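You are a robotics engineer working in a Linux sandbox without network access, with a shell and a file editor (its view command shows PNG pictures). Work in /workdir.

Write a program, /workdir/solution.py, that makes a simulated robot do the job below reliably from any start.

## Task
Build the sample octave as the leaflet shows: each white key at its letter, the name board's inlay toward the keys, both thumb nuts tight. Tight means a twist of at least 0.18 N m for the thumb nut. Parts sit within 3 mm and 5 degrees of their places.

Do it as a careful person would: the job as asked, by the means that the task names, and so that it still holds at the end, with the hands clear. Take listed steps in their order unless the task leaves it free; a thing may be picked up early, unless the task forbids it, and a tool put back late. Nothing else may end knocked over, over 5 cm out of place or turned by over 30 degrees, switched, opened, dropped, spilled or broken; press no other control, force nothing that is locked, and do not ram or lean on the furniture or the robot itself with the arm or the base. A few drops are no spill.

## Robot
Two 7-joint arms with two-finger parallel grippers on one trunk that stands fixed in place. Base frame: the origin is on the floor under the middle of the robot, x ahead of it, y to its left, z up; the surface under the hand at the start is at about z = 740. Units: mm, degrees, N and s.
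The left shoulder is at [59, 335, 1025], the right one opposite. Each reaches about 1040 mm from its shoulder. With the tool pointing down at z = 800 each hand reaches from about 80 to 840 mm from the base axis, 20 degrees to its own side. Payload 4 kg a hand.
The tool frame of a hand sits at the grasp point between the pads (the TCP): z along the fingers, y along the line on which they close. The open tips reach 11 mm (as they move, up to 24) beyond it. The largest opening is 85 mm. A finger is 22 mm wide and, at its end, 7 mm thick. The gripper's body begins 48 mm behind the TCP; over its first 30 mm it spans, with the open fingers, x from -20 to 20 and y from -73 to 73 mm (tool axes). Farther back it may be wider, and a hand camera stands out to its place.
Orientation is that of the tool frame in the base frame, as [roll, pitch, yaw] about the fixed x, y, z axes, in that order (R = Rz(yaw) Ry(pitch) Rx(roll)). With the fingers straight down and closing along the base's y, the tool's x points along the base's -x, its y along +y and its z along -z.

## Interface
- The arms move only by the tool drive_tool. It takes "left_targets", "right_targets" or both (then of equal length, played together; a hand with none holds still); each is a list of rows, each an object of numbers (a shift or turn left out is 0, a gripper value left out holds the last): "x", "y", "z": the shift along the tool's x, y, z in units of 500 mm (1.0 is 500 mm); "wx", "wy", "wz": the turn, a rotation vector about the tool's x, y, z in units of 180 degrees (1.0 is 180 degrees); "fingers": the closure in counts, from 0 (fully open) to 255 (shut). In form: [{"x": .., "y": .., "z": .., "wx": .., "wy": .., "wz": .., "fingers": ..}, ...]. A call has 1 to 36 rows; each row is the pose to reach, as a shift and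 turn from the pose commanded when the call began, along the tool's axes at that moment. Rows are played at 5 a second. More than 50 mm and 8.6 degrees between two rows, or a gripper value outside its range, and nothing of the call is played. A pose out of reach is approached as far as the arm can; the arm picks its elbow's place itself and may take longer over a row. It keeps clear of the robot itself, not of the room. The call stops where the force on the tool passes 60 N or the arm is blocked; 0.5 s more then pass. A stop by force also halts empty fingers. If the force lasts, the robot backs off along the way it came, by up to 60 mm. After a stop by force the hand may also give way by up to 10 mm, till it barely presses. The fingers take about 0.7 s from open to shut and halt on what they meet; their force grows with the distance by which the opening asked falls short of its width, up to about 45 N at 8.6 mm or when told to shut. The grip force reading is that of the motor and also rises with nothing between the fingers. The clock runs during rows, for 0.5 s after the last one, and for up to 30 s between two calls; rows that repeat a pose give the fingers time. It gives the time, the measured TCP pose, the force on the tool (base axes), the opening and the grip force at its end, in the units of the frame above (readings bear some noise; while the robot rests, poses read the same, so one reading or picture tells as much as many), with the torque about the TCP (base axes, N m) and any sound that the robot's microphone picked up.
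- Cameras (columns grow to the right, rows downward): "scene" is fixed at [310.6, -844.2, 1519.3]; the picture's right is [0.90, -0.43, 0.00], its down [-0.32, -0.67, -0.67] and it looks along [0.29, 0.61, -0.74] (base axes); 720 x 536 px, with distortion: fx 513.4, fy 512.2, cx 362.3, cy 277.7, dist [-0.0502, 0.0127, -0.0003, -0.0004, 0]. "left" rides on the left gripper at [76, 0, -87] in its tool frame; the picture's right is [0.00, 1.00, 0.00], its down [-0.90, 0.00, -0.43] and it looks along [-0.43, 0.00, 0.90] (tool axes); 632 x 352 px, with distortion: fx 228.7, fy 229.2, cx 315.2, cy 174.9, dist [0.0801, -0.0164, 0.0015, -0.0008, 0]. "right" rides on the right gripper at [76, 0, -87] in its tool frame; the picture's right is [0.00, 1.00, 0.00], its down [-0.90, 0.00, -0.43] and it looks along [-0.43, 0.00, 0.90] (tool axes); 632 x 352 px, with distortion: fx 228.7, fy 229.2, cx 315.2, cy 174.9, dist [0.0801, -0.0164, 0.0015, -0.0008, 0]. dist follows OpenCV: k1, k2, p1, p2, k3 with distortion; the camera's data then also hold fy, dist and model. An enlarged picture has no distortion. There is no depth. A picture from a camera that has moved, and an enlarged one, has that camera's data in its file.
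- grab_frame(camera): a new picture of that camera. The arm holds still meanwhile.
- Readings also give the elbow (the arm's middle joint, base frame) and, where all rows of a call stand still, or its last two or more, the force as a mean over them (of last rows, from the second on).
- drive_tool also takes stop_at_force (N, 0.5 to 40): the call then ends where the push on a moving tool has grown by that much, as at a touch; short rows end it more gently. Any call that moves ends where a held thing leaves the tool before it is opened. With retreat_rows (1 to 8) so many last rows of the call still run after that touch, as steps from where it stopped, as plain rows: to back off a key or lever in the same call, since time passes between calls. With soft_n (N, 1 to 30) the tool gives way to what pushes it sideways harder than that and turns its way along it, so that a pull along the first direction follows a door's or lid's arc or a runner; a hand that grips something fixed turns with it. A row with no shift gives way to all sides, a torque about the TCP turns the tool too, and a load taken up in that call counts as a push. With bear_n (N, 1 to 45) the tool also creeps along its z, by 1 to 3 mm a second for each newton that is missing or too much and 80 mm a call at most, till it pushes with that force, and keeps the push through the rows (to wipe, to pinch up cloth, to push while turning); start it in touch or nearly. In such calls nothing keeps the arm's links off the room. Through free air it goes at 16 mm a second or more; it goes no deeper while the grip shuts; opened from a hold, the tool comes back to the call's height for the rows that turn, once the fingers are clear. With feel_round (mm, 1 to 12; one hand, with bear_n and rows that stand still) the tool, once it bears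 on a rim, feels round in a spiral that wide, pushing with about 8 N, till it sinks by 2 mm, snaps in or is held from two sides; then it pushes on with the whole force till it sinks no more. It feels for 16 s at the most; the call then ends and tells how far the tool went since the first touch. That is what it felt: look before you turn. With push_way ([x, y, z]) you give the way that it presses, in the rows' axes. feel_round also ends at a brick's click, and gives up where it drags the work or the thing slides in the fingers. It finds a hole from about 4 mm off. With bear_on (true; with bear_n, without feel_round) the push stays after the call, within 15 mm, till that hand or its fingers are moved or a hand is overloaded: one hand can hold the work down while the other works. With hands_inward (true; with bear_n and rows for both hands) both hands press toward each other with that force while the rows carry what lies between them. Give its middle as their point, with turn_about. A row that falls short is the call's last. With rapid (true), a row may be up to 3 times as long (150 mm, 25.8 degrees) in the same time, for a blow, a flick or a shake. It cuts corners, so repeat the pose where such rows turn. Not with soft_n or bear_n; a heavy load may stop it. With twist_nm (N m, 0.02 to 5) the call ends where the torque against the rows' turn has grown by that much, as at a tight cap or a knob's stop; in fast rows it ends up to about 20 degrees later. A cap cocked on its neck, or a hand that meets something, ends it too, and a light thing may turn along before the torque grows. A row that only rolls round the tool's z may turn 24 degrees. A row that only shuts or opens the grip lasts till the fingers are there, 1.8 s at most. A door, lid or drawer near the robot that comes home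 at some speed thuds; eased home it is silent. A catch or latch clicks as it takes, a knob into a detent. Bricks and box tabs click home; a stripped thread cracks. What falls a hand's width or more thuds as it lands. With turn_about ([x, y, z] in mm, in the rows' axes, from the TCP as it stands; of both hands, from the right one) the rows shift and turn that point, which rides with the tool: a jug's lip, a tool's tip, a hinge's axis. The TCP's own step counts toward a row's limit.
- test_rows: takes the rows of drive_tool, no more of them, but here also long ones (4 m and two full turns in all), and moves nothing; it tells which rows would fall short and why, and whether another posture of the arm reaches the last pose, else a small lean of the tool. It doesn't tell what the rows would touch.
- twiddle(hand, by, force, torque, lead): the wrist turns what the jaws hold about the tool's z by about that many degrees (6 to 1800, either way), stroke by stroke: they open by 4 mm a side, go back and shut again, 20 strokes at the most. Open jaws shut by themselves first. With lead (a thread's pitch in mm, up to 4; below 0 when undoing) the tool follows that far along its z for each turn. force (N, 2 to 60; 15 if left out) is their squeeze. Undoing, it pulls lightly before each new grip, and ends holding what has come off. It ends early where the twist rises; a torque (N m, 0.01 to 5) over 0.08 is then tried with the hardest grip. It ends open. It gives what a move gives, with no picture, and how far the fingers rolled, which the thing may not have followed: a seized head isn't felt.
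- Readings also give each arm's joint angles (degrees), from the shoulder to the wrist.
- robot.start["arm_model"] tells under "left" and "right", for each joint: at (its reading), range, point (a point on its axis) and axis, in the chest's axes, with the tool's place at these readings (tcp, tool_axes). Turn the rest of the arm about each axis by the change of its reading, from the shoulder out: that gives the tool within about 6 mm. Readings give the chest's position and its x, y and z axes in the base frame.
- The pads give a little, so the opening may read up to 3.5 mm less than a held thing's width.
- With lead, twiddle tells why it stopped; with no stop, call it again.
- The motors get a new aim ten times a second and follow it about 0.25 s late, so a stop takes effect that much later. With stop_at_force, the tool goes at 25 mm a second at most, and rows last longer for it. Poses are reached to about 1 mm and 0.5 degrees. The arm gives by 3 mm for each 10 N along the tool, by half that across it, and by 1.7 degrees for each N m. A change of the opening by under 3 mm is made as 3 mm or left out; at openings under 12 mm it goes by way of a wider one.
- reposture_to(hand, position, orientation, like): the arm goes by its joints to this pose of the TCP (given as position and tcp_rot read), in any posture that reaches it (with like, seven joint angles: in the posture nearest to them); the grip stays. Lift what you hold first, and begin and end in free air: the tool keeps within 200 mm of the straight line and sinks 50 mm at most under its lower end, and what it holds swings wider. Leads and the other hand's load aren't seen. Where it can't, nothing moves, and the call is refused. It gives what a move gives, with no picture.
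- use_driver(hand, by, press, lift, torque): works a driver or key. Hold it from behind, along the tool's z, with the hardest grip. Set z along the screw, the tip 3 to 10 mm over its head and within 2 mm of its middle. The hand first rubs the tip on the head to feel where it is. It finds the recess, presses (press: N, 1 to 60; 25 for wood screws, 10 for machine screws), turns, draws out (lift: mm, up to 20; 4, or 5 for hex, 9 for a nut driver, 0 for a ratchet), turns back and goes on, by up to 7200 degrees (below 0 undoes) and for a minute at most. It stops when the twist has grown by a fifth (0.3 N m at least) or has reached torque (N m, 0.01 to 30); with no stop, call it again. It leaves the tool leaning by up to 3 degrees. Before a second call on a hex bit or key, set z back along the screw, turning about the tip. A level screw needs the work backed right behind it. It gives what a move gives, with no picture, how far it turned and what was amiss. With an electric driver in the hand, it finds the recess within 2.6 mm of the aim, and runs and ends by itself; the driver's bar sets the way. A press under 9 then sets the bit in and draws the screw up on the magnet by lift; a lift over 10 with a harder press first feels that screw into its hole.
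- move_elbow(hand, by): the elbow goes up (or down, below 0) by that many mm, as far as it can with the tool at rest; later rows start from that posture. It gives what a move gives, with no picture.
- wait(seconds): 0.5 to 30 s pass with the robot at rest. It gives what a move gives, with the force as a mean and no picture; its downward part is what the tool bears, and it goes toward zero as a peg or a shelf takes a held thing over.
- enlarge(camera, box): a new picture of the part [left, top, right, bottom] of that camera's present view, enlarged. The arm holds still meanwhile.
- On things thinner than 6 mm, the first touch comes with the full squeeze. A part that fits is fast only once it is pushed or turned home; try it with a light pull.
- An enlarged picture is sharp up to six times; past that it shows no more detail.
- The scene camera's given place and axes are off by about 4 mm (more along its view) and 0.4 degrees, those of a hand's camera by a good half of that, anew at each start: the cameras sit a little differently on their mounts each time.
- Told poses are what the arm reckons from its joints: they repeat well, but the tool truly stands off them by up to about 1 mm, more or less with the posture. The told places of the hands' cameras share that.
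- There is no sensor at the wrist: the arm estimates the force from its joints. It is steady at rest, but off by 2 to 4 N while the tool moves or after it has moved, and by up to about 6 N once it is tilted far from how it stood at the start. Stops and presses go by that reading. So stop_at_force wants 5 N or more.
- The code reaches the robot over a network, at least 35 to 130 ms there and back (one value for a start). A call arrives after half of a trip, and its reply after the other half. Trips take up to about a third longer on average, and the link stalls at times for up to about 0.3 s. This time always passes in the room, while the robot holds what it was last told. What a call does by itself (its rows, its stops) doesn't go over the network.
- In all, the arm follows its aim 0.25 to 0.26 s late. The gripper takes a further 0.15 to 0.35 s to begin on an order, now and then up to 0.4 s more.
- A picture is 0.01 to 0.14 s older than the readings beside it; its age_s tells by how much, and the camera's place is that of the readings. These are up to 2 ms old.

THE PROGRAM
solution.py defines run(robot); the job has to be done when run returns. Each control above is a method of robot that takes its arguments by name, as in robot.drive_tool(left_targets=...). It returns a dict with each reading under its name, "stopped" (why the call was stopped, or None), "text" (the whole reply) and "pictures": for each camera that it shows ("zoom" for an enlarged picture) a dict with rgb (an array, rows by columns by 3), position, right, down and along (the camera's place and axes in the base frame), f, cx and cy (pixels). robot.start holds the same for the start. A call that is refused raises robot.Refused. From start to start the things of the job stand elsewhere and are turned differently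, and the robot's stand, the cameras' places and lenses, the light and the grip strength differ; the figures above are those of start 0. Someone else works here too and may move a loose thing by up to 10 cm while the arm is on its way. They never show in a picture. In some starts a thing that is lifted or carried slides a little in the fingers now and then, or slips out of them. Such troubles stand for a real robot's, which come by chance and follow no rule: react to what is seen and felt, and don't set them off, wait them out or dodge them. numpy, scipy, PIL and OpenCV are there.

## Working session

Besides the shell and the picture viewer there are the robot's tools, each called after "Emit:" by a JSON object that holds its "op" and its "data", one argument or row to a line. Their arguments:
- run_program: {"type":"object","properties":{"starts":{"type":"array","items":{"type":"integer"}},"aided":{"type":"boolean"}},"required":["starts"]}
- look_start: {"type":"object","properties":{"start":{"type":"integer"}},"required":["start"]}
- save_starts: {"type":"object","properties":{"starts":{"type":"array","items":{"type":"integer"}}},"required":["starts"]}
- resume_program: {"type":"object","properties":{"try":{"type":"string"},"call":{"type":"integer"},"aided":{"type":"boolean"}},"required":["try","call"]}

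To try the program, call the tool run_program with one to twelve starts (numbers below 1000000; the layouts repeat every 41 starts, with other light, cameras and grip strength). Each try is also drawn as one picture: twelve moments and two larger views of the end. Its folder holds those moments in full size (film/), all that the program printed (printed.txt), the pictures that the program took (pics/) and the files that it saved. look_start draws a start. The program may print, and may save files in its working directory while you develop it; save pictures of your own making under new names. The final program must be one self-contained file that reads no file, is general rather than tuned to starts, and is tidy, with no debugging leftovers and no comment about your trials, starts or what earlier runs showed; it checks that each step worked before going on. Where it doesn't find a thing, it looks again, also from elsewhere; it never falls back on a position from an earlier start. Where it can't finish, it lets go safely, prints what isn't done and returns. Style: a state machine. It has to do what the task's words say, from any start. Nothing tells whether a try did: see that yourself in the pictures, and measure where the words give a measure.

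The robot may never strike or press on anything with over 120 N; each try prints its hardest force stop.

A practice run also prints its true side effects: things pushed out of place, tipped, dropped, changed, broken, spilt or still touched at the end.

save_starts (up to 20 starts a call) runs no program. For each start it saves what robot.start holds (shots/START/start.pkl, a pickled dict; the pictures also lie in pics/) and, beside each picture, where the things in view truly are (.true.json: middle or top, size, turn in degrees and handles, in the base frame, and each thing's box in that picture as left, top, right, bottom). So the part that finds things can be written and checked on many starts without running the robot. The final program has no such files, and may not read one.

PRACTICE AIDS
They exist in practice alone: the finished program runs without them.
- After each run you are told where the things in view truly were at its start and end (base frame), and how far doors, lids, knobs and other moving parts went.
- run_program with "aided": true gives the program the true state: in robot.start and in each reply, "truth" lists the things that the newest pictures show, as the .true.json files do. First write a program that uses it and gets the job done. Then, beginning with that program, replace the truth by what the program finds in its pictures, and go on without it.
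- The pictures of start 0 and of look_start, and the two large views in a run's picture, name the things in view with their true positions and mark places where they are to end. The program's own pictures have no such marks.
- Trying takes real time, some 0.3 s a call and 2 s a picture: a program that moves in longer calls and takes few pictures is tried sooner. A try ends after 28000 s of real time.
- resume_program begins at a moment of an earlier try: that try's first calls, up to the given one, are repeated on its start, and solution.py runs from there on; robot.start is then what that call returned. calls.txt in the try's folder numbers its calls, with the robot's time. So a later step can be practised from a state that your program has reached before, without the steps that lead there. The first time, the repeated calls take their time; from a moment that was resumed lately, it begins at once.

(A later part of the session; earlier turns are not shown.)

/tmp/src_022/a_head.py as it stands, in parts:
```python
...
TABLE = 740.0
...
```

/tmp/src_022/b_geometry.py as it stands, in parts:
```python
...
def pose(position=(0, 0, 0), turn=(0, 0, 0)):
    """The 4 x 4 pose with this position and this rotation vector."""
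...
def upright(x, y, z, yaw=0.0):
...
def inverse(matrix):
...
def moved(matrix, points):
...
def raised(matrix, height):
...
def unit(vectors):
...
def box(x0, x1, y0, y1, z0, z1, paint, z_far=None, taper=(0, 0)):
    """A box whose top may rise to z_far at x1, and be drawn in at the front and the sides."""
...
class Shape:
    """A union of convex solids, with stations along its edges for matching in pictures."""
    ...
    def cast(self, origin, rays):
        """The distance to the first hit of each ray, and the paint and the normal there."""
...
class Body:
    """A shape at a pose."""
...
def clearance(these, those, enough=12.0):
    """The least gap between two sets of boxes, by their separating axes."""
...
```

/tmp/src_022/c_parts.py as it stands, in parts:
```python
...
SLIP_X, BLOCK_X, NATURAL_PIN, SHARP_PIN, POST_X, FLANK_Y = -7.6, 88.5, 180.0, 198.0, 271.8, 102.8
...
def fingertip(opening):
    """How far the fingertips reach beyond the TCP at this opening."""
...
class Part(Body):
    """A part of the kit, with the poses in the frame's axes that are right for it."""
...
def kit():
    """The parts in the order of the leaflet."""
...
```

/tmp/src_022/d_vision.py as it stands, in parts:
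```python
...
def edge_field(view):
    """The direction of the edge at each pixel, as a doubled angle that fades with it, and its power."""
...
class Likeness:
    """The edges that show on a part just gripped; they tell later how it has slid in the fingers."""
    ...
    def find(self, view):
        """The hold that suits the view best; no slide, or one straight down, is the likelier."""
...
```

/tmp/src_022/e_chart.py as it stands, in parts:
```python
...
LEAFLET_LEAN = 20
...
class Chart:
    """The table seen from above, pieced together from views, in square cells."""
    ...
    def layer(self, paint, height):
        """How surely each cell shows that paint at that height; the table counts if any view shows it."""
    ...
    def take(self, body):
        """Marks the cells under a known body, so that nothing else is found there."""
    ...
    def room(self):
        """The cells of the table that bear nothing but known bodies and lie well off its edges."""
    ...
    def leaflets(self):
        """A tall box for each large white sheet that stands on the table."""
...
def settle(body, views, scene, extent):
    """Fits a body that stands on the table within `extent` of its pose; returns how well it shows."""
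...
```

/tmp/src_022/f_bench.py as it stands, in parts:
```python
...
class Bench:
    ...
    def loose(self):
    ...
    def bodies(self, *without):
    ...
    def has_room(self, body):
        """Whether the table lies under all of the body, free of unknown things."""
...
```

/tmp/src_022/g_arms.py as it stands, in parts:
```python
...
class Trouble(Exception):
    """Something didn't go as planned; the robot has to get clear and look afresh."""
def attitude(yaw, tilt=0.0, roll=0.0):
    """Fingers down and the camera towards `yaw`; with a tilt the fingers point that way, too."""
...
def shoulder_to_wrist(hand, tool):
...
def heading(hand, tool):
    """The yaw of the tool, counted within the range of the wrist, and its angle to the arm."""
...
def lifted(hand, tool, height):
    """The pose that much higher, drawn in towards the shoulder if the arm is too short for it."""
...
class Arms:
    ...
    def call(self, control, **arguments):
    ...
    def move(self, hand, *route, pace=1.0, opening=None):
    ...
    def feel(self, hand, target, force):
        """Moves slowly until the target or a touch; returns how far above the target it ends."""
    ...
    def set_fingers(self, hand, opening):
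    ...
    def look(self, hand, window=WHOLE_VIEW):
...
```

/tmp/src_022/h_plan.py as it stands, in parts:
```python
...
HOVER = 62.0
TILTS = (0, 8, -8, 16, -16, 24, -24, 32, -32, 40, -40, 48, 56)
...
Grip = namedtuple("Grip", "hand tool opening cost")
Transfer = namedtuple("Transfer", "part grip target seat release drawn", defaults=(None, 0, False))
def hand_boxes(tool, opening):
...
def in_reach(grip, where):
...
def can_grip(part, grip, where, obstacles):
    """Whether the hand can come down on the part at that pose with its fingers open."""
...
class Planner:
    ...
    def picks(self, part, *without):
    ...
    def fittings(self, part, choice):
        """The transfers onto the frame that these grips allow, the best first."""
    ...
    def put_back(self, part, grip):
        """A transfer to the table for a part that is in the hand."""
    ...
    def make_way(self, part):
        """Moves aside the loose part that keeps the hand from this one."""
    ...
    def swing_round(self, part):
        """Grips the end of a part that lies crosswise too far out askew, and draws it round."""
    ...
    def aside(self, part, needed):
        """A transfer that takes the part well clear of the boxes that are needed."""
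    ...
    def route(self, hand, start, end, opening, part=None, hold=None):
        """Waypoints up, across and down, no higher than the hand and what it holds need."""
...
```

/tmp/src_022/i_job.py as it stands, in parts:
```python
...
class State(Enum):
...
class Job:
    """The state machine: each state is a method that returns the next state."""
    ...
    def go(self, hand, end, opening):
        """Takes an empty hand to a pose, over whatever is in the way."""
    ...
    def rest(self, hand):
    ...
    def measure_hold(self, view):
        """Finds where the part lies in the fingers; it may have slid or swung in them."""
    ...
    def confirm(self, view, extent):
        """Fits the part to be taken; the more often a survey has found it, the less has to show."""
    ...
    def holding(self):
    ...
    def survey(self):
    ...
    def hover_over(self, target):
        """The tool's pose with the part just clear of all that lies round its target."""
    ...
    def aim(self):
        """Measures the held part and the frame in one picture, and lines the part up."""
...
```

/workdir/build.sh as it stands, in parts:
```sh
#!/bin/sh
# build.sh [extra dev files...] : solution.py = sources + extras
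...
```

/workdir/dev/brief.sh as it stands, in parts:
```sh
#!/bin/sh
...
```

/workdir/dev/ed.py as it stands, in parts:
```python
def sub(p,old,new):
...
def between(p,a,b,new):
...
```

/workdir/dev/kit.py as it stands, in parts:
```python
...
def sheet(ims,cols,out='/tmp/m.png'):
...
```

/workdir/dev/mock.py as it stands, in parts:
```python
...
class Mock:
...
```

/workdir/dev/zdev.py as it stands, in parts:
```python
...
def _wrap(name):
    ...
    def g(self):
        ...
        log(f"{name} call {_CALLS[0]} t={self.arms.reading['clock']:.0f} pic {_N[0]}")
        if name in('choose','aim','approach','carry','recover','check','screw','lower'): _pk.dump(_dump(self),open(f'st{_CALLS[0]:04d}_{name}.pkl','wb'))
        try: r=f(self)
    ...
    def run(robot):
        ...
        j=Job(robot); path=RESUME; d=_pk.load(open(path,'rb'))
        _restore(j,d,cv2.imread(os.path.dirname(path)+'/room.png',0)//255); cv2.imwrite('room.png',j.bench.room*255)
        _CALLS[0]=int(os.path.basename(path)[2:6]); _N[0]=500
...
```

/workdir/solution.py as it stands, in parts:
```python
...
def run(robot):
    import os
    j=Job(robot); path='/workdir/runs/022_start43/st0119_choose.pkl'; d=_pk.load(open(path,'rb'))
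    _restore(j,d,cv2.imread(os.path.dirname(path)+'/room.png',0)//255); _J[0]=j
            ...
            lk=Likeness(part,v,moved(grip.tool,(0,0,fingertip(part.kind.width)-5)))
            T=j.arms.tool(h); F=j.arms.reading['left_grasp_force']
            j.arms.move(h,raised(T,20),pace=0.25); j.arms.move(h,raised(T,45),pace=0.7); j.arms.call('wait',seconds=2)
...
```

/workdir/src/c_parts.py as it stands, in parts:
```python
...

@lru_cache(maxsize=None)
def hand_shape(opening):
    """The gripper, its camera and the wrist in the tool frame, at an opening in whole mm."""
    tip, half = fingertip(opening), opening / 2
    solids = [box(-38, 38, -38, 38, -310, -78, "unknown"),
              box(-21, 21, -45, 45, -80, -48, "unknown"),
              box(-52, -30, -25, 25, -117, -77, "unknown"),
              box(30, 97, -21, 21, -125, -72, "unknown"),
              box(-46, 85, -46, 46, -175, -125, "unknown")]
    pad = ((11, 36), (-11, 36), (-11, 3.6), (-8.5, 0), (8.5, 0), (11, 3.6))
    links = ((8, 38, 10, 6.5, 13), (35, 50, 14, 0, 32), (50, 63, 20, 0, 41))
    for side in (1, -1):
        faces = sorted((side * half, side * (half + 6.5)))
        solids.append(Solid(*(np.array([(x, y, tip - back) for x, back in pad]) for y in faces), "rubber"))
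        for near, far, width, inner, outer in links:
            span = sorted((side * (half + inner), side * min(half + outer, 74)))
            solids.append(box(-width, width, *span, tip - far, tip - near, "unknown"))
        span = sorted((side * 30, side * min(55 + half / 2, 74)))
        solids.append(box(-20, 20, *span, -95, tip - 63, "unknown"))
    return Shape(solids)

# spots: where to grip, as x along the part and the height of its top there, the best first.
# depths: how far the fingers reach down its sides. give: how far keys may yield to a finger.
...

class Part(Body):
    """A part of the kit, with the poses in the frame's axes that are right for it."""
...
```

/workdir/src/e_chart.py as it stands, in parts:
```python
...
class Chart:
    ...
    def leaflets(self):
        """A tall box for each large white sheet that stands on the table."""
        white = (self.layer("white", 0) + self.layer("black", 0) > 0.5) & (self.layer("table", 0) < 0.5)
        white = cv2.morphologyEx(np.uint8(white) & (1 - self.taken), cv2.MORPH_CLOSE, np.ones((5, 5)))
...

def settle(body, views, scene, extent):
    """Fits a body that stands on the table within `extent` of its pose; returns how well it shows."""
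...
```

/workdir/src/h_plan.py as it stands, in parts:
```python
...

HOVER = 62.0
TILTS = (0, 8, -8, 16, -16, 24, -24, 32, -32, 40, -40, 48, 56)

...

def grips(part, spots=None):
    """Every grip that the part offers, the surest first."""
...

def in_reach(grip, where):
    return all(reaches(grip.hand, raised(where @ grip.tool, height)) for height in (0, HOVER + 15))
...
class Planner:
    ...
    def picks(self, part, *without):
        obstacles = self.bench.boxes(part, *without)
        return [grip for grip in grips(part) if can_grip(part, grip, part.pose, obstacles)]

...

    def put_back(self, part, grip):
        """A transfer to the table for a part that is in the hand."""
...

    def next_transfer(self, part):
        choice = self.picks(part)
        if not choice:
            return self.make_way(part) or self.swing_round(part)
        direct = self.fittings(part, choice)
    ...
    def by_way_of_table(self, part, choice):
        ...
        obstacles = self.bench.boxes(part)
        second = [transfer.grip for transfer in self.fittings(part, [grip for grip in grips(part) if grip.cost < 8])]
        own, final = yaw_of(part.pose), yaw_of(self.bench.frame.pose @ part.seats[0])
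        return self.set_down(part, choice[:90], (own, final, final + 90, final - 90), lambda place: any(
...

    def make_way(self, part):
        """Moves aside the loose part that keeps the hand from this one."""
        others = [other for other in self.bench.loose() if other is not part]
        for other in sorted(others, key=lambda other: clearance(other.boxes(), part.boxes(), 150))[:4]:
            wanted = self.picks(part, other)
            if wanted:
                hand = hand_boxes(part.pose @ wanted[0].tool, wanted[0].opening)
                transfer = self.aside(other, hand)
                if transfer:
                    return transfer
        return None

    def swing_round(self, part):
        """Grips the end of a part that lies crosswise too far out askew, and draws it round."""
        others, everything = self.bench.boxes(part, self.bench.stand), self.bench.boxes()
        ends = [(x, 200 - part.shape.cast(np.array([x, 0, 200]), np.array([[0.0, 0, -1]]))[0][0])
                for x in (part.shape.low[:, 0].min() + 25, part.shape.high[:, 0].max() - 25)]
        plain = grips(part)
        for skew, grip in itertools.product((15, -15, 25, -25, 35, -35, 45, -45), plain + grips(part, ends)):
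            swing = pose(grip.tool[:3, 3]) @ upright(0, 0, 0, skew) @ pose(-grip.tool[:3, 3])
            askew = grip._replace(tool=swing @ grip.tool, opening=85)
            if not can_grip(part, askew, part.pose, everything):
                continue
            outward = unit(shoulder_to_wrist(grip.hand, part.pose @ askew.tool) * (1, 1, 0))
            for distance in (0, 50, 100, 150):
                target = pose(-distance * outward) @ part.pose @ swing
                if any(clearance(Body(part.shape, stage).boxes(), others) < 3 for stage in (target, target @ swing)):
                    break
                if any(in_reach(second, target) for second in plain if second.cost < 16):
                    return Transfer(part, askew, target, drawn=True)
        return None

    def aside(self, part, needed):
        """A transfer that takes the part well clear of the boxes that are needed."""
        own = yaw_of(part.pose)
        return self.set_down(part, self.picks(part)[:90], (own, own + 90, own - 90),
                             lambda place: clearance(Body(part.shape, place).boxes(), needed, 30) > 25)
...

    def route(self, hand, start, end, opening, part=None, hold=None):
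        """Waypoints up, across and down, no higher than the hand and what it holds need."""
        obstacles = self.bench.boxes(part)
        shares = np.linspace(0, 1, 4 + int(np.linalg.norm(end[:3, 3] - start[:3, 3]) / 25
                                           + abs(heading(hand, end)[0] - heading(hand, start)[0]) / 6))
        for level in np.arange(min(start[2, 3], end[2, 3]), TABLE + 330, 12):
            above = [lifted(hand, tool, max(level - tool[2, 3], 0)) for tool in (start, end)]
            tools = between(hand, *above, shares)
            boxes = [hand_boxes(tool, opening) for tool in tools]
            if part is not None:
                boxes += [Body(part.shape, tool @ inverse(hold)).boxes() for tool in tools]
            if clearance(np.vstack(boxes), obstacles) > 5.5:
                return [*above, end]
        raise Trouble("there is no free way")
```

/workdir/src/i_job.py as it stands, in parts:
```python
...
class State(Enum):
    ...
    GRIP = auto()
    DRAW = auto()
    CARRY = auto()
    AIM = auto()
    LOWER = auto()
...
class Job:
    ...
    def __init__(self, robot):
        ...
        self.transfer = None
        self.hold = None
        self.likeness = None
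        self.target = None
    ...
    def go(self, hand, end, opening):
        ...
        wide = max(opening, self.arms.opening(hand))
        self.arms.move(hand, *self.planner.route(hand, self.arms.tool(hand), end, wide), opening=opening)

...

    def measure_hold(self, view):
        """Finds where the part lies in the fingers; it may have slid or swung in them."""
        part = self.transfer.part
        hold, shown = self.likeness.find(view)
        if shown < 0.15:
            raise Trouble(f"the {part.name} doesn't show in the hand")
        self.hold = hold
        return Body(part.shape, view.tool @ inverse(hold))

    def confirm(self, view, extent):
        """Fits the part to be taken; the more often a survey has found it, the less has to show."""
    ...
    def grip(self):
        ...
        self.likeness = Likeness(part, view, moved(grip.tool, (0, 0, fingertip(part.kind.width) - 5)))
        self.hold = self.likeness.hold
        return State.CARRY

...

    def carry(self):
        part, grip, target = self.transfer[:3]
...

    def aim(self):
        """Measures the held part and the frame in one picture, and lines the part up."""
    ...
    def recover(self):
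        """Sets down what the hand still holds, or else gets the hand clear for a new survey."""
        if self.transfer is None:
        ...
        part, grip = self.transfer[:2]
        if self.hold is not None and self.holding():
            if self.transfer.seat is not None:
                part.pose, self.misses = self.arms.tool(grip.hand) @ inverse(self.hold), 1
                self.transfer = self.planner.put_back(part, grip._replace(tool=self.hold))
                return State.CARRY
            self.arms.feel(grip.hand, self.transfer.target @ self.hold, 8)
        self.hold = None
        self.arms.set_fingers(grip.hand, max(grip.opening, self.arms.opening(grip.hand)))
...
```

```bash
cd /workdir && cat > /tmp/e.py <<'EOF'
exec(open('/workdir/dev/ed.py').read())
between(P,'# spots: where to grip','class Part(Body):','''# spots: where to grip along the part. levels: the heights that the fingertips may reach down to,
# each with the most tilt at which the pads still hold it. Both come in the order of preference.
# give: how far keys may yield to a finger.
Kind = namedtuple("Kind", "name width spots levels give")
NATURAL = Kind("white key", 12.2, (-42, -65, -90, 40, 75), ((4.7, 56), (12.7, 24), (17.2, 16)), 0)
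SHARP = Kind("sharp", 11, (-62, -85, -28, 40, 75), ((26, 0), (17.2, 16), (4.7, 56)), 0)
RAIL = Kind("stop rail", 18, (25, -25, 50, -50), ((2.8, 56),), 0)
NUT = Kind("thumb nut", 27, (0,), ((3.3, 56),), 0)
BLOCK = Kind("key block", 36.6, (22, 2, -18), ((41, 56), (51, 24)), 0)
SLIP = Kind("key slip", 12.6, (30, -30, 55, -55), ((26, 16), (12, 56)), 10)
BOARD = Kind("name board", 7.6, (15, -15, 40, -40), ((22, 56),), 0)
FRAME = Kind("frame", 38, (0, 40, -40), ((18.5, 56),), 0)


''')
between(L,'def grips(part','def in_reach','''@lru_cache(maxsize=None)
def grips(kind, shape, spots=None):
    """Every grip that a part offers, the surest first."""
    axes = upright(NATURAL_PIN + 8.85, 0, 0, 90) if kind is FRAME else np.eye(4)
    own, found = Body(shape, np.eye(4)).boxes(), []
    for (rank, x), (shallow, (level, most_tilt)) in itertools.product(enumerate(spots or kind.spots), enumerate(kind.levels)):
        top = 200 - shape.cast(moved(axes, (x, 0, 200)), np.array([[0.0, 0, -1]]))[0][0]
        for yaw, tilt in itertools.product(range(0, 360, 45 if kind is NUT else 180), TILTS):
            corner = 10 * np.clip(tilt / 24, -1, 1)
            tool = axes @ pose((x, 0, level)) @ attitude(yaw, tilt) @ pose((corner, 0, -fingertip(kind.width)))
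            if abs(tilt) <= most_tilt and top > level + 6.5 and clearance(hand_boxes(tool, 85), own) > 0:
                end_hidden = kind in (RAIL, BLOCK, SLIP, BOARD) and (x > 0) != (yaw == 0)
                cost = 3 * rank + abs(tilt) / 3 + (tilt < 0) + 2 * shallow + 9 * end_hidden
                found += [Grip(hand, tool, kind.width + spare, cost + extra)
                          for hand in HANDS for spare, extra in ((14, 0), (8, 2), (5, 7))]
    return sorted(found, key=lambda grip: grip.cost)


''')
sub(L,'for grip in grips(part) if can_grip','for grip in grips(part.kind, part.shape) if can_grip')
sub(L,'''        second = [transfer.grip for transfer in self.fittings(part, [grip for grip in grips(part) if grip.cost < 8])]
''','''        sure = [grip for grip in grips(part.kind, part.shape) if grip.cost < 8]
        second = [transfer.grip for transfer in self.fittings(part, sure)]
''')
between(L,'    def put_back(self','    def next_transfer','')
between(L,'    def make_way(self','    def aside(self','''    def make_way(self, part):
        """Moves aside the loose part that keeps the hand from this one, or else one of its huddle."""
        others = [other for other in self.bench.loose() if other is not part]
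        others.sort(key=lambda other: clearance(other.boxes(), part.boxes(), 150))
        huddle = [other for other in others if clearance(other.boxes(), part.boxes(), 150) < 80]
        for movers in [[other] for other in others[:4]] + [huddle]:
            for wanted in self.picks(part, *movers)[:1]:
                needed = hand_boxes(part.pose @ wanted.tool, wanted.opening)
                transfer = next(filter(None, (self.aside(other, needed) for other in movers)), None)
                if transfer:
                    return transfer
        return None

    def draw_out(self, part):
        """Slides a part that can't be lifted where it lies: by an end, or askew if it is too far out."""
        others, everything = self.bench.boxes(part, self.bench.stand), self.bench.boxes()
        least_gap = min(3, clearance(part.boxes(), others) - 1)
        plain = grips(part.kind, part.shape)
        ends = grips(part.kind, part.shape, (part.shape.low[:, 0].min() + 14, part.shape.high[:, 0].max() - 14))
        for skew, grip in itertools.product((0, 15, -15, 25, -25, 35, -35, 45, -45), plain + ends):
            swing = pose(grip.tool[:3, 3]) @ upright(0, 0, 0, skew) @ pose(-grip.tool[:3, 3])
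            askew = grip._replace(tool=swing @ grip.tool, opening=85 if skew else grip.opening + 12)
            if not can_grip(part, askew, part.pose, everything):
                continue
            inward = -unit(shoulder_to_wrist(grip.hand, part.pose @ askew.tool) * (1, 1, 0))
            for direction in (inward, np.sign(grip.tool[0, 3]) * part.pose[:3, 0]):
                for distance in range(0, 250, 25):
                    target = pose(distance * direction) @ part.pose @ swing
                    stages = [Body(part.shape, stage).boxes() for stage in (target, target @ swing)]
                    if clearance(np.vstack(stages), others) < least_gap or not in_reach(askew, target @ inverse(swing)):
                        break
                    if any(can_grip(part, second, target, others) for second in plain if second.cost < 16):
                        return Transfer(part, askew, target, drawn=True)
        return None

''')
sub(L,'self.swing_round(part)','self.draw_out(part)')
between(L,'    def route(self',None,'''    def route(self, hand, start, end, opening, part=None, hold=None):
        """Waypoints up and across, no higher than the hand and what it holds need."""
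        obstacles = self.bench.boxes(part)
        shares = np.linspace(0, 1, 4 + int(np.linalg.norm(end[:3, 3] - start[:3, 3]) / 25
                                           + abs(heading(hand, end)[0] - heading(hand, start)[0]) / 6))
        for level in np.arange(min(start[2, 3], end[2, 3]), TABLE + 330, 12):
            above = [lifted(hand, tool, max(level - tool[2, 3], 0)) for tool in (start, end)]
            tools = between(hand, *above, shares)
            loads = [Body(part.shape, raised(tool @ inverse(hold), -SAG)) for tool in tools if part is not None]
            boxes = [hand_boxes(tool, opening) for tool in tools] + [load.boxes() for load in loads]
            if clearance(np.vstack(boxes), obstacles) > 5.5 and all(
                    load.pose[2, 3] > TABLE + UNKNOWN_HEIGHT or self.bench.has_room(load) for load in loads):
                return above
        raise Trouble("there is no free way")
''')
sub(L,'HOVER = 62.0\n','HOVER, SAG, UNKNOWN_HEIGHT = 62.0, 10.0, 85.0\n')
sub(J,"*self.planner.route(hand, self.arms.tool(hand), end, wide), opening","*self.planner.route(hand, self.arms.tool(hand), end, wide), end, opening")
sub(J,"    DRAW = auto()\n","    DRAW = auto()\n    LIFT = auto()\n")
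sub(J,'''        self.hold = self.likeness.hold
        return State.CARRY''','''        self.hold = self.likeness.hold
        return State.LIFT''')
between(J,'    def measure_hold(self','    def confirm','''    def measure_hold(self, view):
        """Finds where the part lies in the fingers; it may have slid, and a key's tail may have sunk."""
        part = self.transfer.part
        hold, shown = self.likeness.find(view)
        if shown < (0.36 if part.kind in (NATURAL, SHARP) else 0.15):
            raise Trouble(f"the {part.name} doesn't show in the hand as it was gripped")
        self.hold = hold
        return Body(part.shape, view.tool @ inverse(hold))

''')
between(J,'    def carry(self):','    def aim(self):','''    def route_from(self, start):
        part, grip, target = self.transfer[:3]
        return self.planner.route(grip.hand, start, self.hover_over(target), part.kind.width, part, self.hold)

    def lift(self):
        """Raises the part straight up, and sees how it hangs before it passes over anything."""
        hand = self.transfer.grip.hand
        start = raised(self.arms.tool(hand), 20)
        top = self.route_from(start)[0]
        self.arms.move(hand, start, pace=0.25)
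        self.arms.move(hand, top, pace=0.7)
        self.measure_hold(self.arms.look(hand))
        return State.CARRY

    def carry(self):
        part, grip = self.transfer[:2]
        self.arms.move(grip.hand, *self.route_from(self.arms.tool(grip.hand)), pace=0.7)
        if not self.holding():
            raise Trouble(f"the {part.name} left the fingers")
        return State.AIM

''')
between(J,'''        if self.hold is not None and self.holding():''','''        self.hold = None
        self.arms.set_fingers(grip.hand, max''','''        if self.hold is not None and self.holding():
            if self.transfer.target is not part.pose:
                self.transfer, self.misses = Transfer(part, grip, part.pose), 1
                return State.CARRY
            tool = self.arms.tool(grip.hand)
            self.arms.feel(grip.hand, raised(tool, (part.pose @ grip.tool - tool)[2, 3]), 8)
''')
sub(J,'"""Sets down what the hand still holds, or else gets the hand clear for a new survey."""','"""Puts back what the hand still holds, failing that sets it down, and gets the hand clear."""')
between(C,'''        white = (self.layer("white", 0) + ''','''def settle(body''','''        white = (self.layer("white", 0) > 0.3) & (self.layer("table", 0) < 0.5)
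        white = cv2.morphologyEx(np.uint8(white) & (1 - self.taken), cv2.MORPH_CLOSE, np.ones((5, 5)))
        count, labels = cv2.connectedComponents(cv2.morphologyEx(white, cv2.MORPH_OPEN, np.ones((7, 7))))
        found = []
        for cells in (np.argwhere(labels == label) for label in range(1, count)):
            if len(cells) > 1500:
                (x, y), size, yaw = cv2.minAreaRect(np.float32(cells * self.CELL + self.CORNER))
                length, width = np.maximum(np.array(size) / 2 - LEAFLET_LEAN, 1)
                found.append(Body(Shape([box(-length, length, -width, width, 0, 300, "unknown")]),
                                  upright(x, y, TABLE, yaw)))
        return found


''')
EOF
python3 /tmp/e.py && cat dev/reg.py && cat > /tmp/t.py <<'EOF'
exec(open('/workdir/dev/sv.py').read().split("if __name__")[0])
ims=[]
for run in ['022_start48','022_start43','022_start47','022_start42','021_start45','021_start50','021_start54','020_start52','019_start46']:
    try:
        n0=next(int(l.split()[-1]) for l in open(f'/workdir/runs/{run}/log.txt') if l.startswith('survey'))
        vs,b=survey_views(run,n0,32)
    except Exception as e: print(run,e); continue
    st=load(run,n0+33).d['state']; b=bench_of(st); ch=Chart(vs)
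    for x in b.bodies(*b.leaflets): ch.take(x)
    im=np.uint8(255*np.dstack([ch.layer('black',0),ch.layer('table',0),ch.layer('white',0)])).copy()
    for L,c in((b.leaflets,(255,255,0)),(ch.leaflets(),(255,255,255))):
        for l in L: cv2.polylines(im,[np.int32(ch.cells(moved(l.pose,l.shape.solids[0].lower)[:,:2])[:,::-1])],True,c,3)
    ims.append(cv2.resize(im[::-1,::-1],None,fx=.55,fy=.55,interpolation=cv2.INTER_AREA))
sheet(ims,3)
EOF
python3 /tmp/t.py
```

```text
"""regression of the survey on recorded runs: reg.py run[:k] ... (k-th survey); prints what differs from the run's own result"""
exec(open('/workdir/dev/sv.py').read().split("if __name__")[0])
import re
for a in sys.argv[1:]:
    run,*k=a.split(':'); run=glob.glob(f'/workdir/runs/{run}*')[0]
    ns=[int(m) for m in re.findall(r'^survey call \d+ t=\d+ pic (\d+)',open(run+'/log.txt').read(),re.M)]
    for n in [ns[int(i)] for i in (k[0].split(',') if k else [0])]:
        t0=time.process_time(); vs,b=survey_views(run,n,32); ok=b.find_frame(vs); b.find_parts(); d=load(run,n+33).d['state']['loose']; out=[]
        for p in b.to_do:
            same=[T for q in b.to_do if q.shape is p.shape for T in [d.get(q.name)] if T is not None]
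            if p.pose is None: out.append(p.name+' MISSING'+(' (was too)' if d.get(p.name) is None else ''))
            elif not any(np.linalg.norm((T-p.pose)[:3,3])<3 and (p.kind in(NUT,RAIL,SLIP) or abs(wrapped(yaw_of(T)-yaw_of(p.pose)))<2) for T in same): out.append(f"{p.name} {xyyaw(p.pose).round()} was {None if d.get(p.name) is None else xyyaw(d[p.name]).round()}")
        print(os.path.basename(run),n,ok,'leaflets',[l.pose[:2,3].round().tolist() for l in b.leaflets],out,'cpu %.0f'%(time.process_time()-t0),flush=True)
```

View /tmp/m.png

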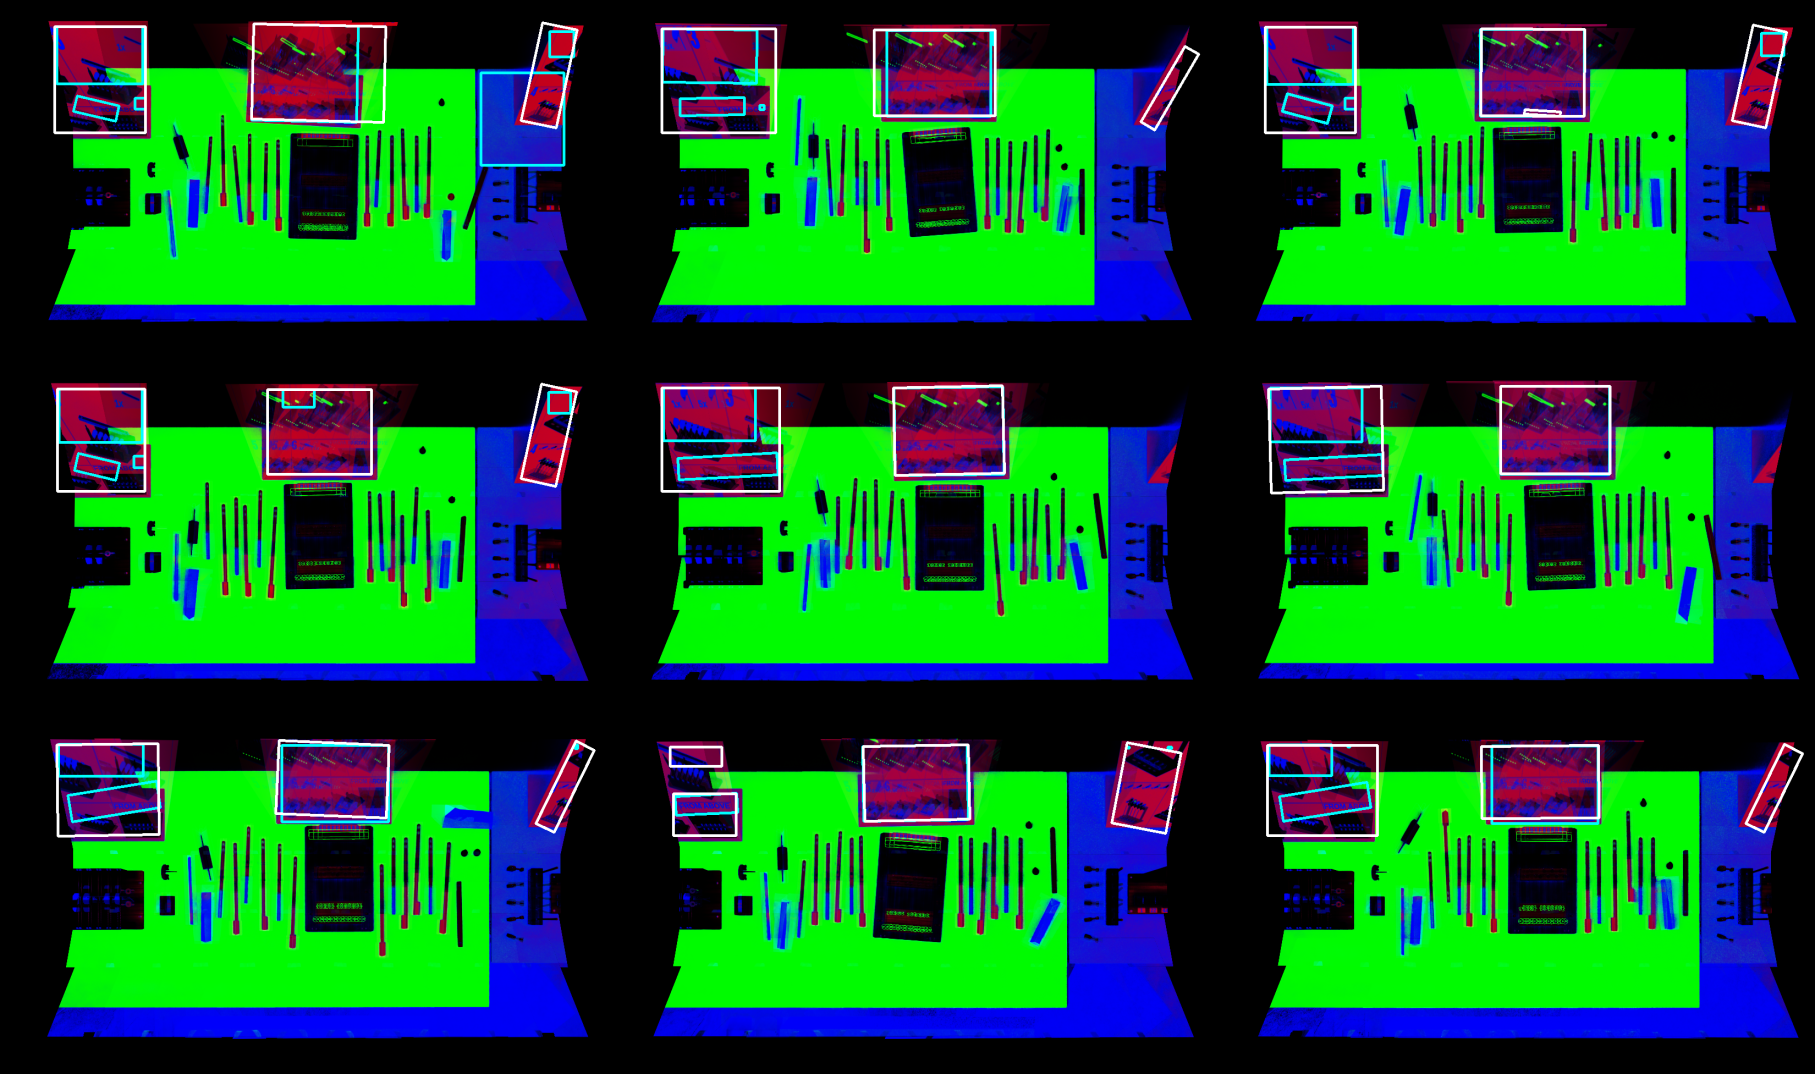

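```bash
cd /workdir && cat > dev/t43.py <<'EOF'
def run(robot):
    import os
    j=Job(robot); path='/workdir/runs/022_start43/st0119_choose.pkl'; d=_pk.load(open(path,'rb'))
    _restore(j,d,cv2.imread(os.path.dirname(path)+'/room.png',0)//255); _J[0]=j
    _CALLS[0]=119; _N[0]=500
    j.arms.call('wait',seconds=0.5)
    N,S=NATURAL,SHARP
    trials=[(N,-90,17.2,0),(N,-90,17.2,16),(N,-65,17.2,16),(N,-90,12.7,24),(N,-90,4.7,32),(N,75,4.7,40),(N,75,17.2,16),(S,-85,26,0),(S,-62,17.2,16),(S,-85,17.2,16),(S,-85,4.7,32),(S,-28,17.2,16),
      (SLIP,55,26,16),(SLIP,55,12,32),(RAIL,50,2.8,32),(BLOCK,-18,51,24),(BLOCK,-18,41,24),(BOARD,40,22,32)]
    for kind,x,level,tilt in trials:
        opts=[]
        for part in j.bench.loose():
            if part.kind is not kind: continue
            ob=j.bench.boxes(part)
            for g in grips(kind,part.shape):
                t=np.degrees(np.arcsin(abs(g.tool[0,2]))); tip=moved(g.tool,(0,0,fingertip(kind.width)))
                if abs(t-tilt)<1 and abs(abs(tip[0])-abs(x))<11 and (kind in(SLIP,RAIL,BOARD) or tip[0]*x>0) and abs(tip[2]-10*min(t/24,1)*np.sin(np.radians(t))-level)<1.5 and can_grip(part,g,part.pose,ob): opts.append((g.cost,part,g)); break
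        if not opts: log('RES',kind.name,x,level,tilt,'no room'); continue
        _,part,grip=min(opts,key=lambda o:o[0]); h=grip.hand
        j.transfer=Transfer(part,grip,part.pose); part.tries=1
        try:
            j.rest('left' if h=='right' else 'right')
            j.go(h,raised(part.pose@grip.tool,HOVER),grip.opening)
            j.confirm(j.arms.look(h),10)
            j.arms.feel(h,part.pose@grip.tool,8); j.arms.set_fingers(h,kind.width-3.2); j.arms.call('wait',seconds=0.5)
            v=j.arms.look(h); j.confirm(v,2)
            lk=Likeness(part,v,moved(grip.tool,(0,0,fingertip(part.kind.width)-5)))
            T=j.arms.tool(h); F=j.arms.reading[h+'_grasp_force']
            j.arms.move(h,raised(T,20),pace=0.25); j.arms.move(h,raised(T,45),pace=0.7); j.arms.call('wait',seconds=2)
            v=j.arms.look(h); q=lk.shown(v,edge_field(v)[0],(v.tool@inverse(lk.hold))[None])[0]; lk.find(v)
            log('RES',part.name,h,x,level,tilt,'F',F,'q %.2f'%q,v.name)
            j.arms.feel(h,T,8)
        except Trouble as e: log('RES',part.name,x,level,tilt,'trouble',e)
        j.arms.set_fingers(h,grip.opening); j.arms.move(h,raised(j.arms.tool(h),HOVER),pace=0.4)
EOF
./build.sh dev/zdev.py dev/t43.py
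```

```text
1841 solution.py
```

Emit:
{"op": "resume_program", "data": {
  "try": "022_start43",
  "call": 119
}}

```text
start 43: the program ran to its end; ended at 621 s after 226 calls; force stops 0; side effects: none; picture: runs/025_start43/film.png
truly, at the start (base frame, mm): sample key frame middle [636.0, -118.0, 783.0], turned -86.0 degrees; natural key middle [547.0, 146.0, 755.0], turned -90.0 degrees; sharp key middle [690.0, 107.0, 759.0], turned -90.0 degrees; natural key middle [631.0, -291.0, 755.0], turned -89.0 degrees; sharp key middle [656.0, -330.0, 759.0], turned -90.0 degrees; natural key middle [662.0, -504.0, 755.0], turned -91.0 degrees; natural key middle [617.0, -422.0, 755.0], turned -94.0 degrees; sharp key middle [692.0, 183.0, 759.0], turned -90.0 degrees; natural key middle [624.0, 67.0, 755.0], turned -89.0 degrees; sharp key middle [666.0, -467.0, 759.0], turned -90.0 degrees; natural key middle [679.0, 237.0, 755.0], turned -92.0 degrees; sharp key middle [653.0, 283.0, 759.0], turned -87.0 degrees; natural key middle [618.0, -368.0, 755.0], turned -91.0 degrees; bass key block middle [566.0, 350.0, 784.0], turned -93.0 degrees; treble key block middle [545.0, -572.0, 784.0], turned -98.0 degrees; key slip middle [815.0, 396.0, 757.0], turned 177.0 degrees
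truly, at the end (base frame, mm): sample key frame middle [480.0, -119.0, 783.0], turned -86.0 degrees; natural key middle [474.0, -48.0, 791.0], turned -86.0 degrees; sharp key middle [690.0, 107.0, 759.0], turned -90.0 degrees; natural key middle [475.0, -72.0, 791.0], turned -86.0 degrees; sharp key middle [656.0, -330.0, 759.0], turned -90.0 degrees; natural key middle [476.0, -95.0, 791.0], turned -86.0 degrees; natural key middle [616.0, -420.0, 755.0], turned -94.0 degrees; sharp key middle [694.0, 183.0, 759.0], turned -90.0 degrees; natural key middle [624.0, 68.0, 755.0], turned -89.0 degrees; sharp key middle [666.0, -467.0, 759.0], turned -90.0 degrees; natural key middle [679.0, 237.0, 755.0], turned -92.0 degrees; sharp key middle [653.0, 283.0, 759.0], turned -87.0 degrees; natural key middle [618.0, -368.0, 755.0], turned -91.0 degrees; bass key block middle [566.0, 350.0, 784.0], turned -93.0 degrees; treble key block middle [380.0, -558.0, 784.0], turned -9.0 degrees; key slip middle [816.0, 396.0, 757.0], turned 177.0 degrees
```

```bash
cd /workdir && grep -B1 "^RES" runs/025_start43/log.txt | grep "RES\|like" | cut -c1-150
```

```text
   like v503 361 q 0.79 slid [ 0.  0. -0.]
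RES key F right -90 17.2 0 F 19.9 q 0.79 v503
RES key F -90 17.2 16 trouble stopped in row 2 (right hand): the held thing left the tool; the commanded pose is now the measured one
   like v508 322 q 0.81 slid [ 0.  0. -0.]
RES key F right -65 17.2 16 F 20.9 q 0.81 v508
   like v511 369 q 0.79 slid [ 0.  0. -0.]
RES key G left -90 12.7 24 F 21.1 q 0.79 v511
   like v514 284 q 0.90 slid [ 0.  0. -0.]
RES key G right -90 4.7 32 F 19.8 q 0.90 v514
RES white key 75 4.7 40 no room
   like v517 247 q 0.87 slid [-0.  0. -0.]
RES key F right 75 17.2 16 F 19.7 q 0.87 v517
   like v520 471 q 0.81 slid [ 0.02 -2.5   1.5 ]
RES sharp 2 left -85 26 0 F 17.6 q 0.57 v520
   like v523 404 q 0.88 slid [ 0. -0.  0.]
RES sharp 2 left -62 17.2 16 F 21.1 q 0.88 v523
   like v526 461 q 0.92 slid [-0. -0. -0.]
RES sharp 2 left -85 17.2 16 F 20.4 q 0.92 v526
   like v529 373 q 0.89 slid [-0.  0. -0.]
RES sharp 2 right -85 4.7 32 F 19.9 q 0.89 v529
   like v532 399 q 0.85 slid [ 0. -0.  0.]
RES sharp 2 left -28 17.2 16 F 20.0 q 0.85 v532
   like v535 281 q 0.53 slid [ 0.  0. -0.]
RES key slip left 55 26 16 F 17.4 q 0.53 v535
   like v538 246 q 0.42 slid [-2.  0.  0.]
RES key slip left 55 12 32 F 17.9 q 0.30 v538
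   like v541 230 q 0.74 slid [ 0. -0. -0.]
RES stop rail right 50 2.8 32 F 18.7 q 0.74 v541
   like v544 989 q 0.90 slid [ 0. -0. -0.]
RES bass key block left -18 51 24 F 20.3 q 0.90 v544
   like v547 1081 q 0.90 slid [ 0.  0. -0.]
RES bass key block left -18 41 24 F 20.8 q 0.90 v547
   like v550 107 q 0.74 slid [-0.  0.  0.]
RES name board left 40 22 32 F 26.6 q 0.74 v550
```

```bash
cd /workdir && cat > /tmp/e.py <<'EOF'
exec(open('/workdir/dev/ed.py').read())
sub(P,"(12.7, 24), (17.2, 16)), 0)","(12.7, 24), (17.2, 8)), 0)")
sub(Z,"if name in('choose','aim','approach','carry',","if name in('choose','aim','approach','carry','lift',")
EOF
python3 /tmp/e.py && ./build.sh dev/zdev.py && python3 - <<'EOF'
import pickle,numpy as np
exec(open('/workdir/dev/kit.py').read())
d=pickle.load(open('/workdir/runs/022_start43/st0477_choose.pkl','rb'))
print({k:None if v is None else xyyaw(v).round() for k,v in d['loose'].items()})
d['loose']['sharp 5']=upright(400,300,TABLE,3)
pickle.dump(d,open('/tmp/s43b.pkl','wb'))
EOF
(D=/tmp/mockA timeout 560 python3 dev/mock.py /tmp/s43b.pkl stop:12 > /tmp/a.out 2>&1 &) ; D=/tmp/mockB timeout 560 python3 dev/mock.py runs/022_start48/st0259_choose.pkl > /tmp/b.out 2>&1; cat /tmp/a.out /tmp/b.out; dev/brief.sh /tmp/mockA 170; dev/brief.sh /tmp/mockB 170; grep MOCK /tmp/mock[AB]/log.txt | head
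```

```text
1807 solution.py
{'key G': array([641.,  26., 740.,   1.]), 'key A': array([664.,  70., 740.,   0.]), 'key B': array([ 631., -373.,  740.,   -2.]), 'sharp 3': array([689.,  55., 740.,   1.]), 'sharp 4': array([699.,  40., 740.,   0.]), 'sharp 5': None, 'stop rail': array([ 564., -635.,  740.,    0.]), 'left thumb nut': array([ 758., -551.,  740.,   -6.]), 'right thumb nut': array([ 691., -571.,  740.,   -4.]), 'bass key block': array([566., 350., 740.,  -3.]), 'treble key block': array([ 380., -558.,  740.,   81.]), 'key slip': array([815., 395., 740., 177.]), 'name board': array([ 765.,  340.,  747., -180.])}
('The octave is built.',)
on frame: 19 ['key C', 'key D', 'key E', 'sharp 1', 'sharp 2', 'key F', 'key G', 'key A', 'key B', 'sharp 3', 'sharp 4', 'sharp 5', 'right thumb nut', 'left thumb nut']
== key G left at [641 25 1.6] grip [-163 0. 41] cost 4.0 to [616 24 1.6] table 0
== stop rail right at [577 -627 161] grip [-25 0. 26] flip True cost 3.0 to [625 -80 -91] seat 0
 shown stop rail [-0.1 0.0 -0.7 -0.0 0.0 -0.]
== left thumb nut right at [583 -539 -5.5] grip [0. 0. 26] cost 0.0 to [628 21 -1.8] seat 0
 shown left thumb nut [-0.3 -0.1 -1.0 0.0 1.9 0.]
== right thumb nut right at [922 -506 -2.1] grip [-7.5 7.5 26] z [0.5 -0.5 -0.6] cost 16 to [740 -520 88] table 0
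== right thumb nut right at [740 -520 88] grip [0. 0. 26] flip True cost 0.0 to [622 -182 88] seat 0
 shown right thumb nut [-0.0 -0.0 -1.6 -0.0 3.1 -0.]
== bass key block left at [579 239 -2.0] grip [22 0. 73] cost 2.0 to [445 28 -1.9] seat 0
 shown bass key block [0.1 -0.1 -1.6 0. -0.0 -0.0]
== treble key block right at [452 -522 -1.1] grip [22 0. 73] cost 2.0 to [439 -178 -1.8] seat 0
 shown treble key block [0.1 0.0 -1.8 -0.0 0.0 0.0]
== key slip left at [486 476 -174] grip [-30 0. 50] flip True cost 3.0 to [346 -71 88] seat 10
 shown key slip [-0.0 -0. -1.6 0.0 0.0 0.]
== name board left at [761 439 -161] grip [-14 -0. 46] z [-0.1 0. -0.9] flip True cost 5.7 to [512 -77 88] seat 0
 shown name board [-0.1 0.0 -0.9 0.0 0.3 0.]
/tmp/mockB/log.txt:   MOCK out of reach right [ 739.57 -520.28  870.57]
/tmp/mockB/log.txt:   MOCK hand hits key G left 0
/tmp/mockB/log.txt:   MOCK hand hits key A left 0
/tmp/mockB/log.txt:   MOCK hand hits key G left 0
/tmp/mockB/log.txt:   MOCK hand hits key A left 0
```

```bash
cd /workdir; cut -c1-260 /tmp/mockA/log.txt | tail -32; grep -B3 "MOCK hand hits key G" /tmp/mockB/log.txt | cut -c1-150 | head -12; pgrep -af mock.py
```

```text
unfold call 0 t=0 pic 0
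calibrate call 2 t=0 pic 0
   fit v001 15 q 1.00 [ 2.1  -0.21 -1.34  0.   -0.   -0.  ]
   fit v002 15 q 0.70 [ 0.05  0.92 -1.1   0.   -0.   -0.  ]
survey call 6 t=3 pic 2
  mounts [array([ 75.83,   1.  , -83.72, -20.07, -19.91,  88.36]), array([ 75.87,   1.06, -83.98, -19.99, -19.99,  88.36])] rss 466 cpu 86.9
  frame:[ 312 -130    4] key G:[641  26   2] key A:[ 631 -373   -4] key B:[663  70   0] sharp 3:[400 300   3] sharp 4:[689  55   1] sharp 5:[699  41   0] stop rail:[ 564 -635    0] left thumb nut:[ 758 -551    4] right thumb nut:[ 690 -570   -5] bass key block
choose call 54 t=42 pic 34
== key G left at [641.06  25.66   1.62] grip [-163.7     0.     41.21] z [ 0.  0. -1.] flip False cost 4.0 to [616.07  24.95   1.62] table 0 cpu 8.6
approach call 54 t=42 pic 34
   fit v035 6 q 0.83 [ 0.24  2.11  0.    0.   -0.    0.73]
grip call 57 t=47 pic 35
   feel from [-0.25 -0.88 62.  ] [-0.   -0.   -0.27] to [0. 0. 0.] [ 0.  0. -0.] F [0 0 0] w 38.35
   hold None w 22.428588248289373 J [0, 0, 0, 0, 0, 0, 0]
draw call 59 t=50 pic 35
recover call 60 t=51 pic 35
survey call 63 t=57 pic 35
lower call 178 t=157 pic 73
   feel from [ 0.  -0.  65.5] [ 0. -0. -0.] to [-0. -0.  0.] [ 0. -0. -0.] F [0 0 0] w 12.405549851382396
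release call 179 t=160 pic 73
   MOCK hand hits key G left 0
   MOCK hand hits key A left 0
   MOCK hand hits key G left 0
7204 timeout 560 python3 dev/mock.py /tmp/s43b.pkl stop:12
```

```bash
cd /workdir && while pgrep -f mock.py >/dev/null; do sleep 5; done; cat /tmp/a.out; dev/brief.sh /tmp/mockA 170; grep "MOCK\|no way" /tmp/mockA/log.txt | head; grep -c ^survey /tmp/mockA/log.txt; grep "^==" /tmp/mockA/log.txt | sed 's/.*cpu//' | tr '\n' ' '
```

```text
('Not done:', 'sharp 4, sharp 5, stop rail, left thumb nut, 
on frame: 10 ['key C', 'key D', 'key E', 'sharp 1', 'sharp 2', 'key F', 'key B', 'key G', 'key A', 'sharp 5']
== key G left at [641 25 1.6] grip [-163 0. 41] cost 4.0 to [616 24 1.6] table 0
== key G right at [630 -372 -4.1] grip [-42 0. 28] cost 0.0 to [492 -139 3.8] seat 0
 shown key G [0.0 -0.0 -0.2 0.1 0.3 -0.0]
== key A right at [615 26 1.9] grip [-90 0. 41] cost 10 to [494 -166 3.8] seat 0
 shown key A [-0.0 -0.0 0.0 0.0 0.0 -0.0]
== key B left at [663 69 0.0] grip [-163 0. 28] cost 0.0 to [641 82 0.0] table 0
== key B left at [641 74 -2.7] grip [-163 0. 28] cost 0.0 to [619 87 -2.7] table 0
== key B right at [618 79 -5.5] grip [-65 0. 28] cost 5.0 to [496 -193 3.8] seat 0
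 shown key B [-0.1 -0.1 -0.2 0.1 -0.0 0.0]
== sharp 3 right at [399 299 3.0] grip [-62 0. 50] cost 0.0 to [509 -124 3.8] seat 3
 shown sharp 3 [-0.5 -0.1 -1.1 0.1 0.7 0.0]
choose: there is no way to take the sharp 4
choose: there is no way to take the sharp 4
choose: there is no way to take the sharp 4
choose: there is no way to take the sharp 4
7
 8.6  0.5  0.8  5.9  6.1  0.7  0.7 
```

```bash
cd /workdir && python3 - <<'EOF'
import os,glob,numpy as np
for r in ['025_start43','024_start43','022_start42','022_start48','021_start50','020_start54']:
    fs=sorted(glob.glob(f'runs/{r}/v*.png')); t=np.array([os.path.getmtime(f) for f in fs]); d=np.diff(t)
    calls=open(f'runs/{r}/calls.txt').read().split('\n'); 
    print(r,len(fs),'total %.0f'%(t[-1]-t[0]),'first',d[:40].round().astype(int).tolist(),'later',d[40:70].round().astype(int).tolist())
EOF
ps aux --sort=-rss | head -5 | cut -c1-150
```

```text
025_start43 50 total 472 first [8, 8, 12, 8, 10, 7, 8, 18, 9, 9, 19, 8, 9, 13, 8, 8, 16, 7, 8, 13, 7, 7, 12, 7, 7, 18, 7, 7, 17, 7, 9, 13, 6, 7, 10, 6, 7, 14, 8, 7] later [14, 7, 8, 13, 7, 7, 15, 6, 7]
024_start43 46 total 373 first [6, 7, 12, 7, 8, 10, 7, 7, 11, 7, 7, 11, 7, 8, 10, 6, 7, 10, 7, 7, 6, 7, 11, 7, 8, 8, 8, 11, 8, 7, 11, 7, 9, 11, 7, 8, 11, 6, 7, 11] later [7, 7, 11, 8, 8]
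022_start42 121 total 1879 first [3, 4, 1, 3, 1, 3, 1, 3, 1, 3, 1, 3, 1, 3, 1, 3, 1, 3, 1, 3, 1, 2, 1, 3, 1, 2, 1, 2, 1, 3, 1, 3, 1, 186, 15, 10, 6, 9, 15, 8] later [6, 9, 16, 6, 7, 7, 14, 6, 11, 15, 8, 5, 7, 13, 6, 4, 8, 15, 9, 5, 9, 16, 14, 6, 8, 19, 6, 6, 10, 18]
022_start48 153 total 2084 first [3, 4, 1, 3, 1, 3, 1, 4, 1, 4, 1, 3, 1, 3, 1, 3, 1, 3, 1, 3, 1, 2, 1, 3, 1, 2, 1, 3, 1, 3, 1, 2, 1, 181, 15, 10, 7, 9, 14, 9] later [6, 9, 17, 5, 6, 10, 17, 4, 5, 9, 14, 8, 5, 8, 14, 11, 5, 10, 14, 7, 5, 9, 19, 14, 6, 10, 18, 8, 6, 9]
021_start50 121 total 1921 first [3, 4, 1, 3, 1, 2, 1, 4, 1, 3, 1, 3, 2, 3, 1, 3, 2, 3, 1, 3, 1, 4, 1, 3, 1, 2, 1, 3, 1, 3, 1, 3, 1, 99, 18, 11, 6, 10, 14, 9] later [6, 10, 16, 5, 6, 12, 18, 5, 6, 9, 16, 7, 7, 10, 16, 9, 5, 13, 18, 14, 6, 10, 17, 9, 7, 13, 18, 9, 5, 10]
020_start54 447 total 2361 first [4, 6, 1, 4, 1, 4, 1, 4, 1, 3, 1, 5, 1, 4, 1, 3, 1, 3, 1, 4, 1, 3, 1, 3, 1, 4, 1, 3, 1, 3, 1, 5, 1, 127, 1, 3, 1, 3, 1, 4] later [1, 3, 1, 3, 1, 3, 1, 3, 1, 3, 1, 4, 1, 3, 1, 3, 1, 3, 1, 3, 1, 3, 1, 3, 1, 50, 1, 3, 1, 3]
USER       PID %CPU %MEM    VSZ   RSS TTY      STAT START   TIME COMMAND
root         1  0.3  0.3  66232 13468 ?        S<Ll 08:46   2:06 /process_api --firecracker-init --addr 0.0.0.0:2024 --max-ws-buffer-size 32768 --bloc
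agent     7574  0.0  0.1   7112  4184 ?        R    17:50   0:00 ps aux --sort=-rss
agent      446  0.0  0.0   6036  3528 ?        Ss   08:46   0:00 bash /dev/fd/3
```

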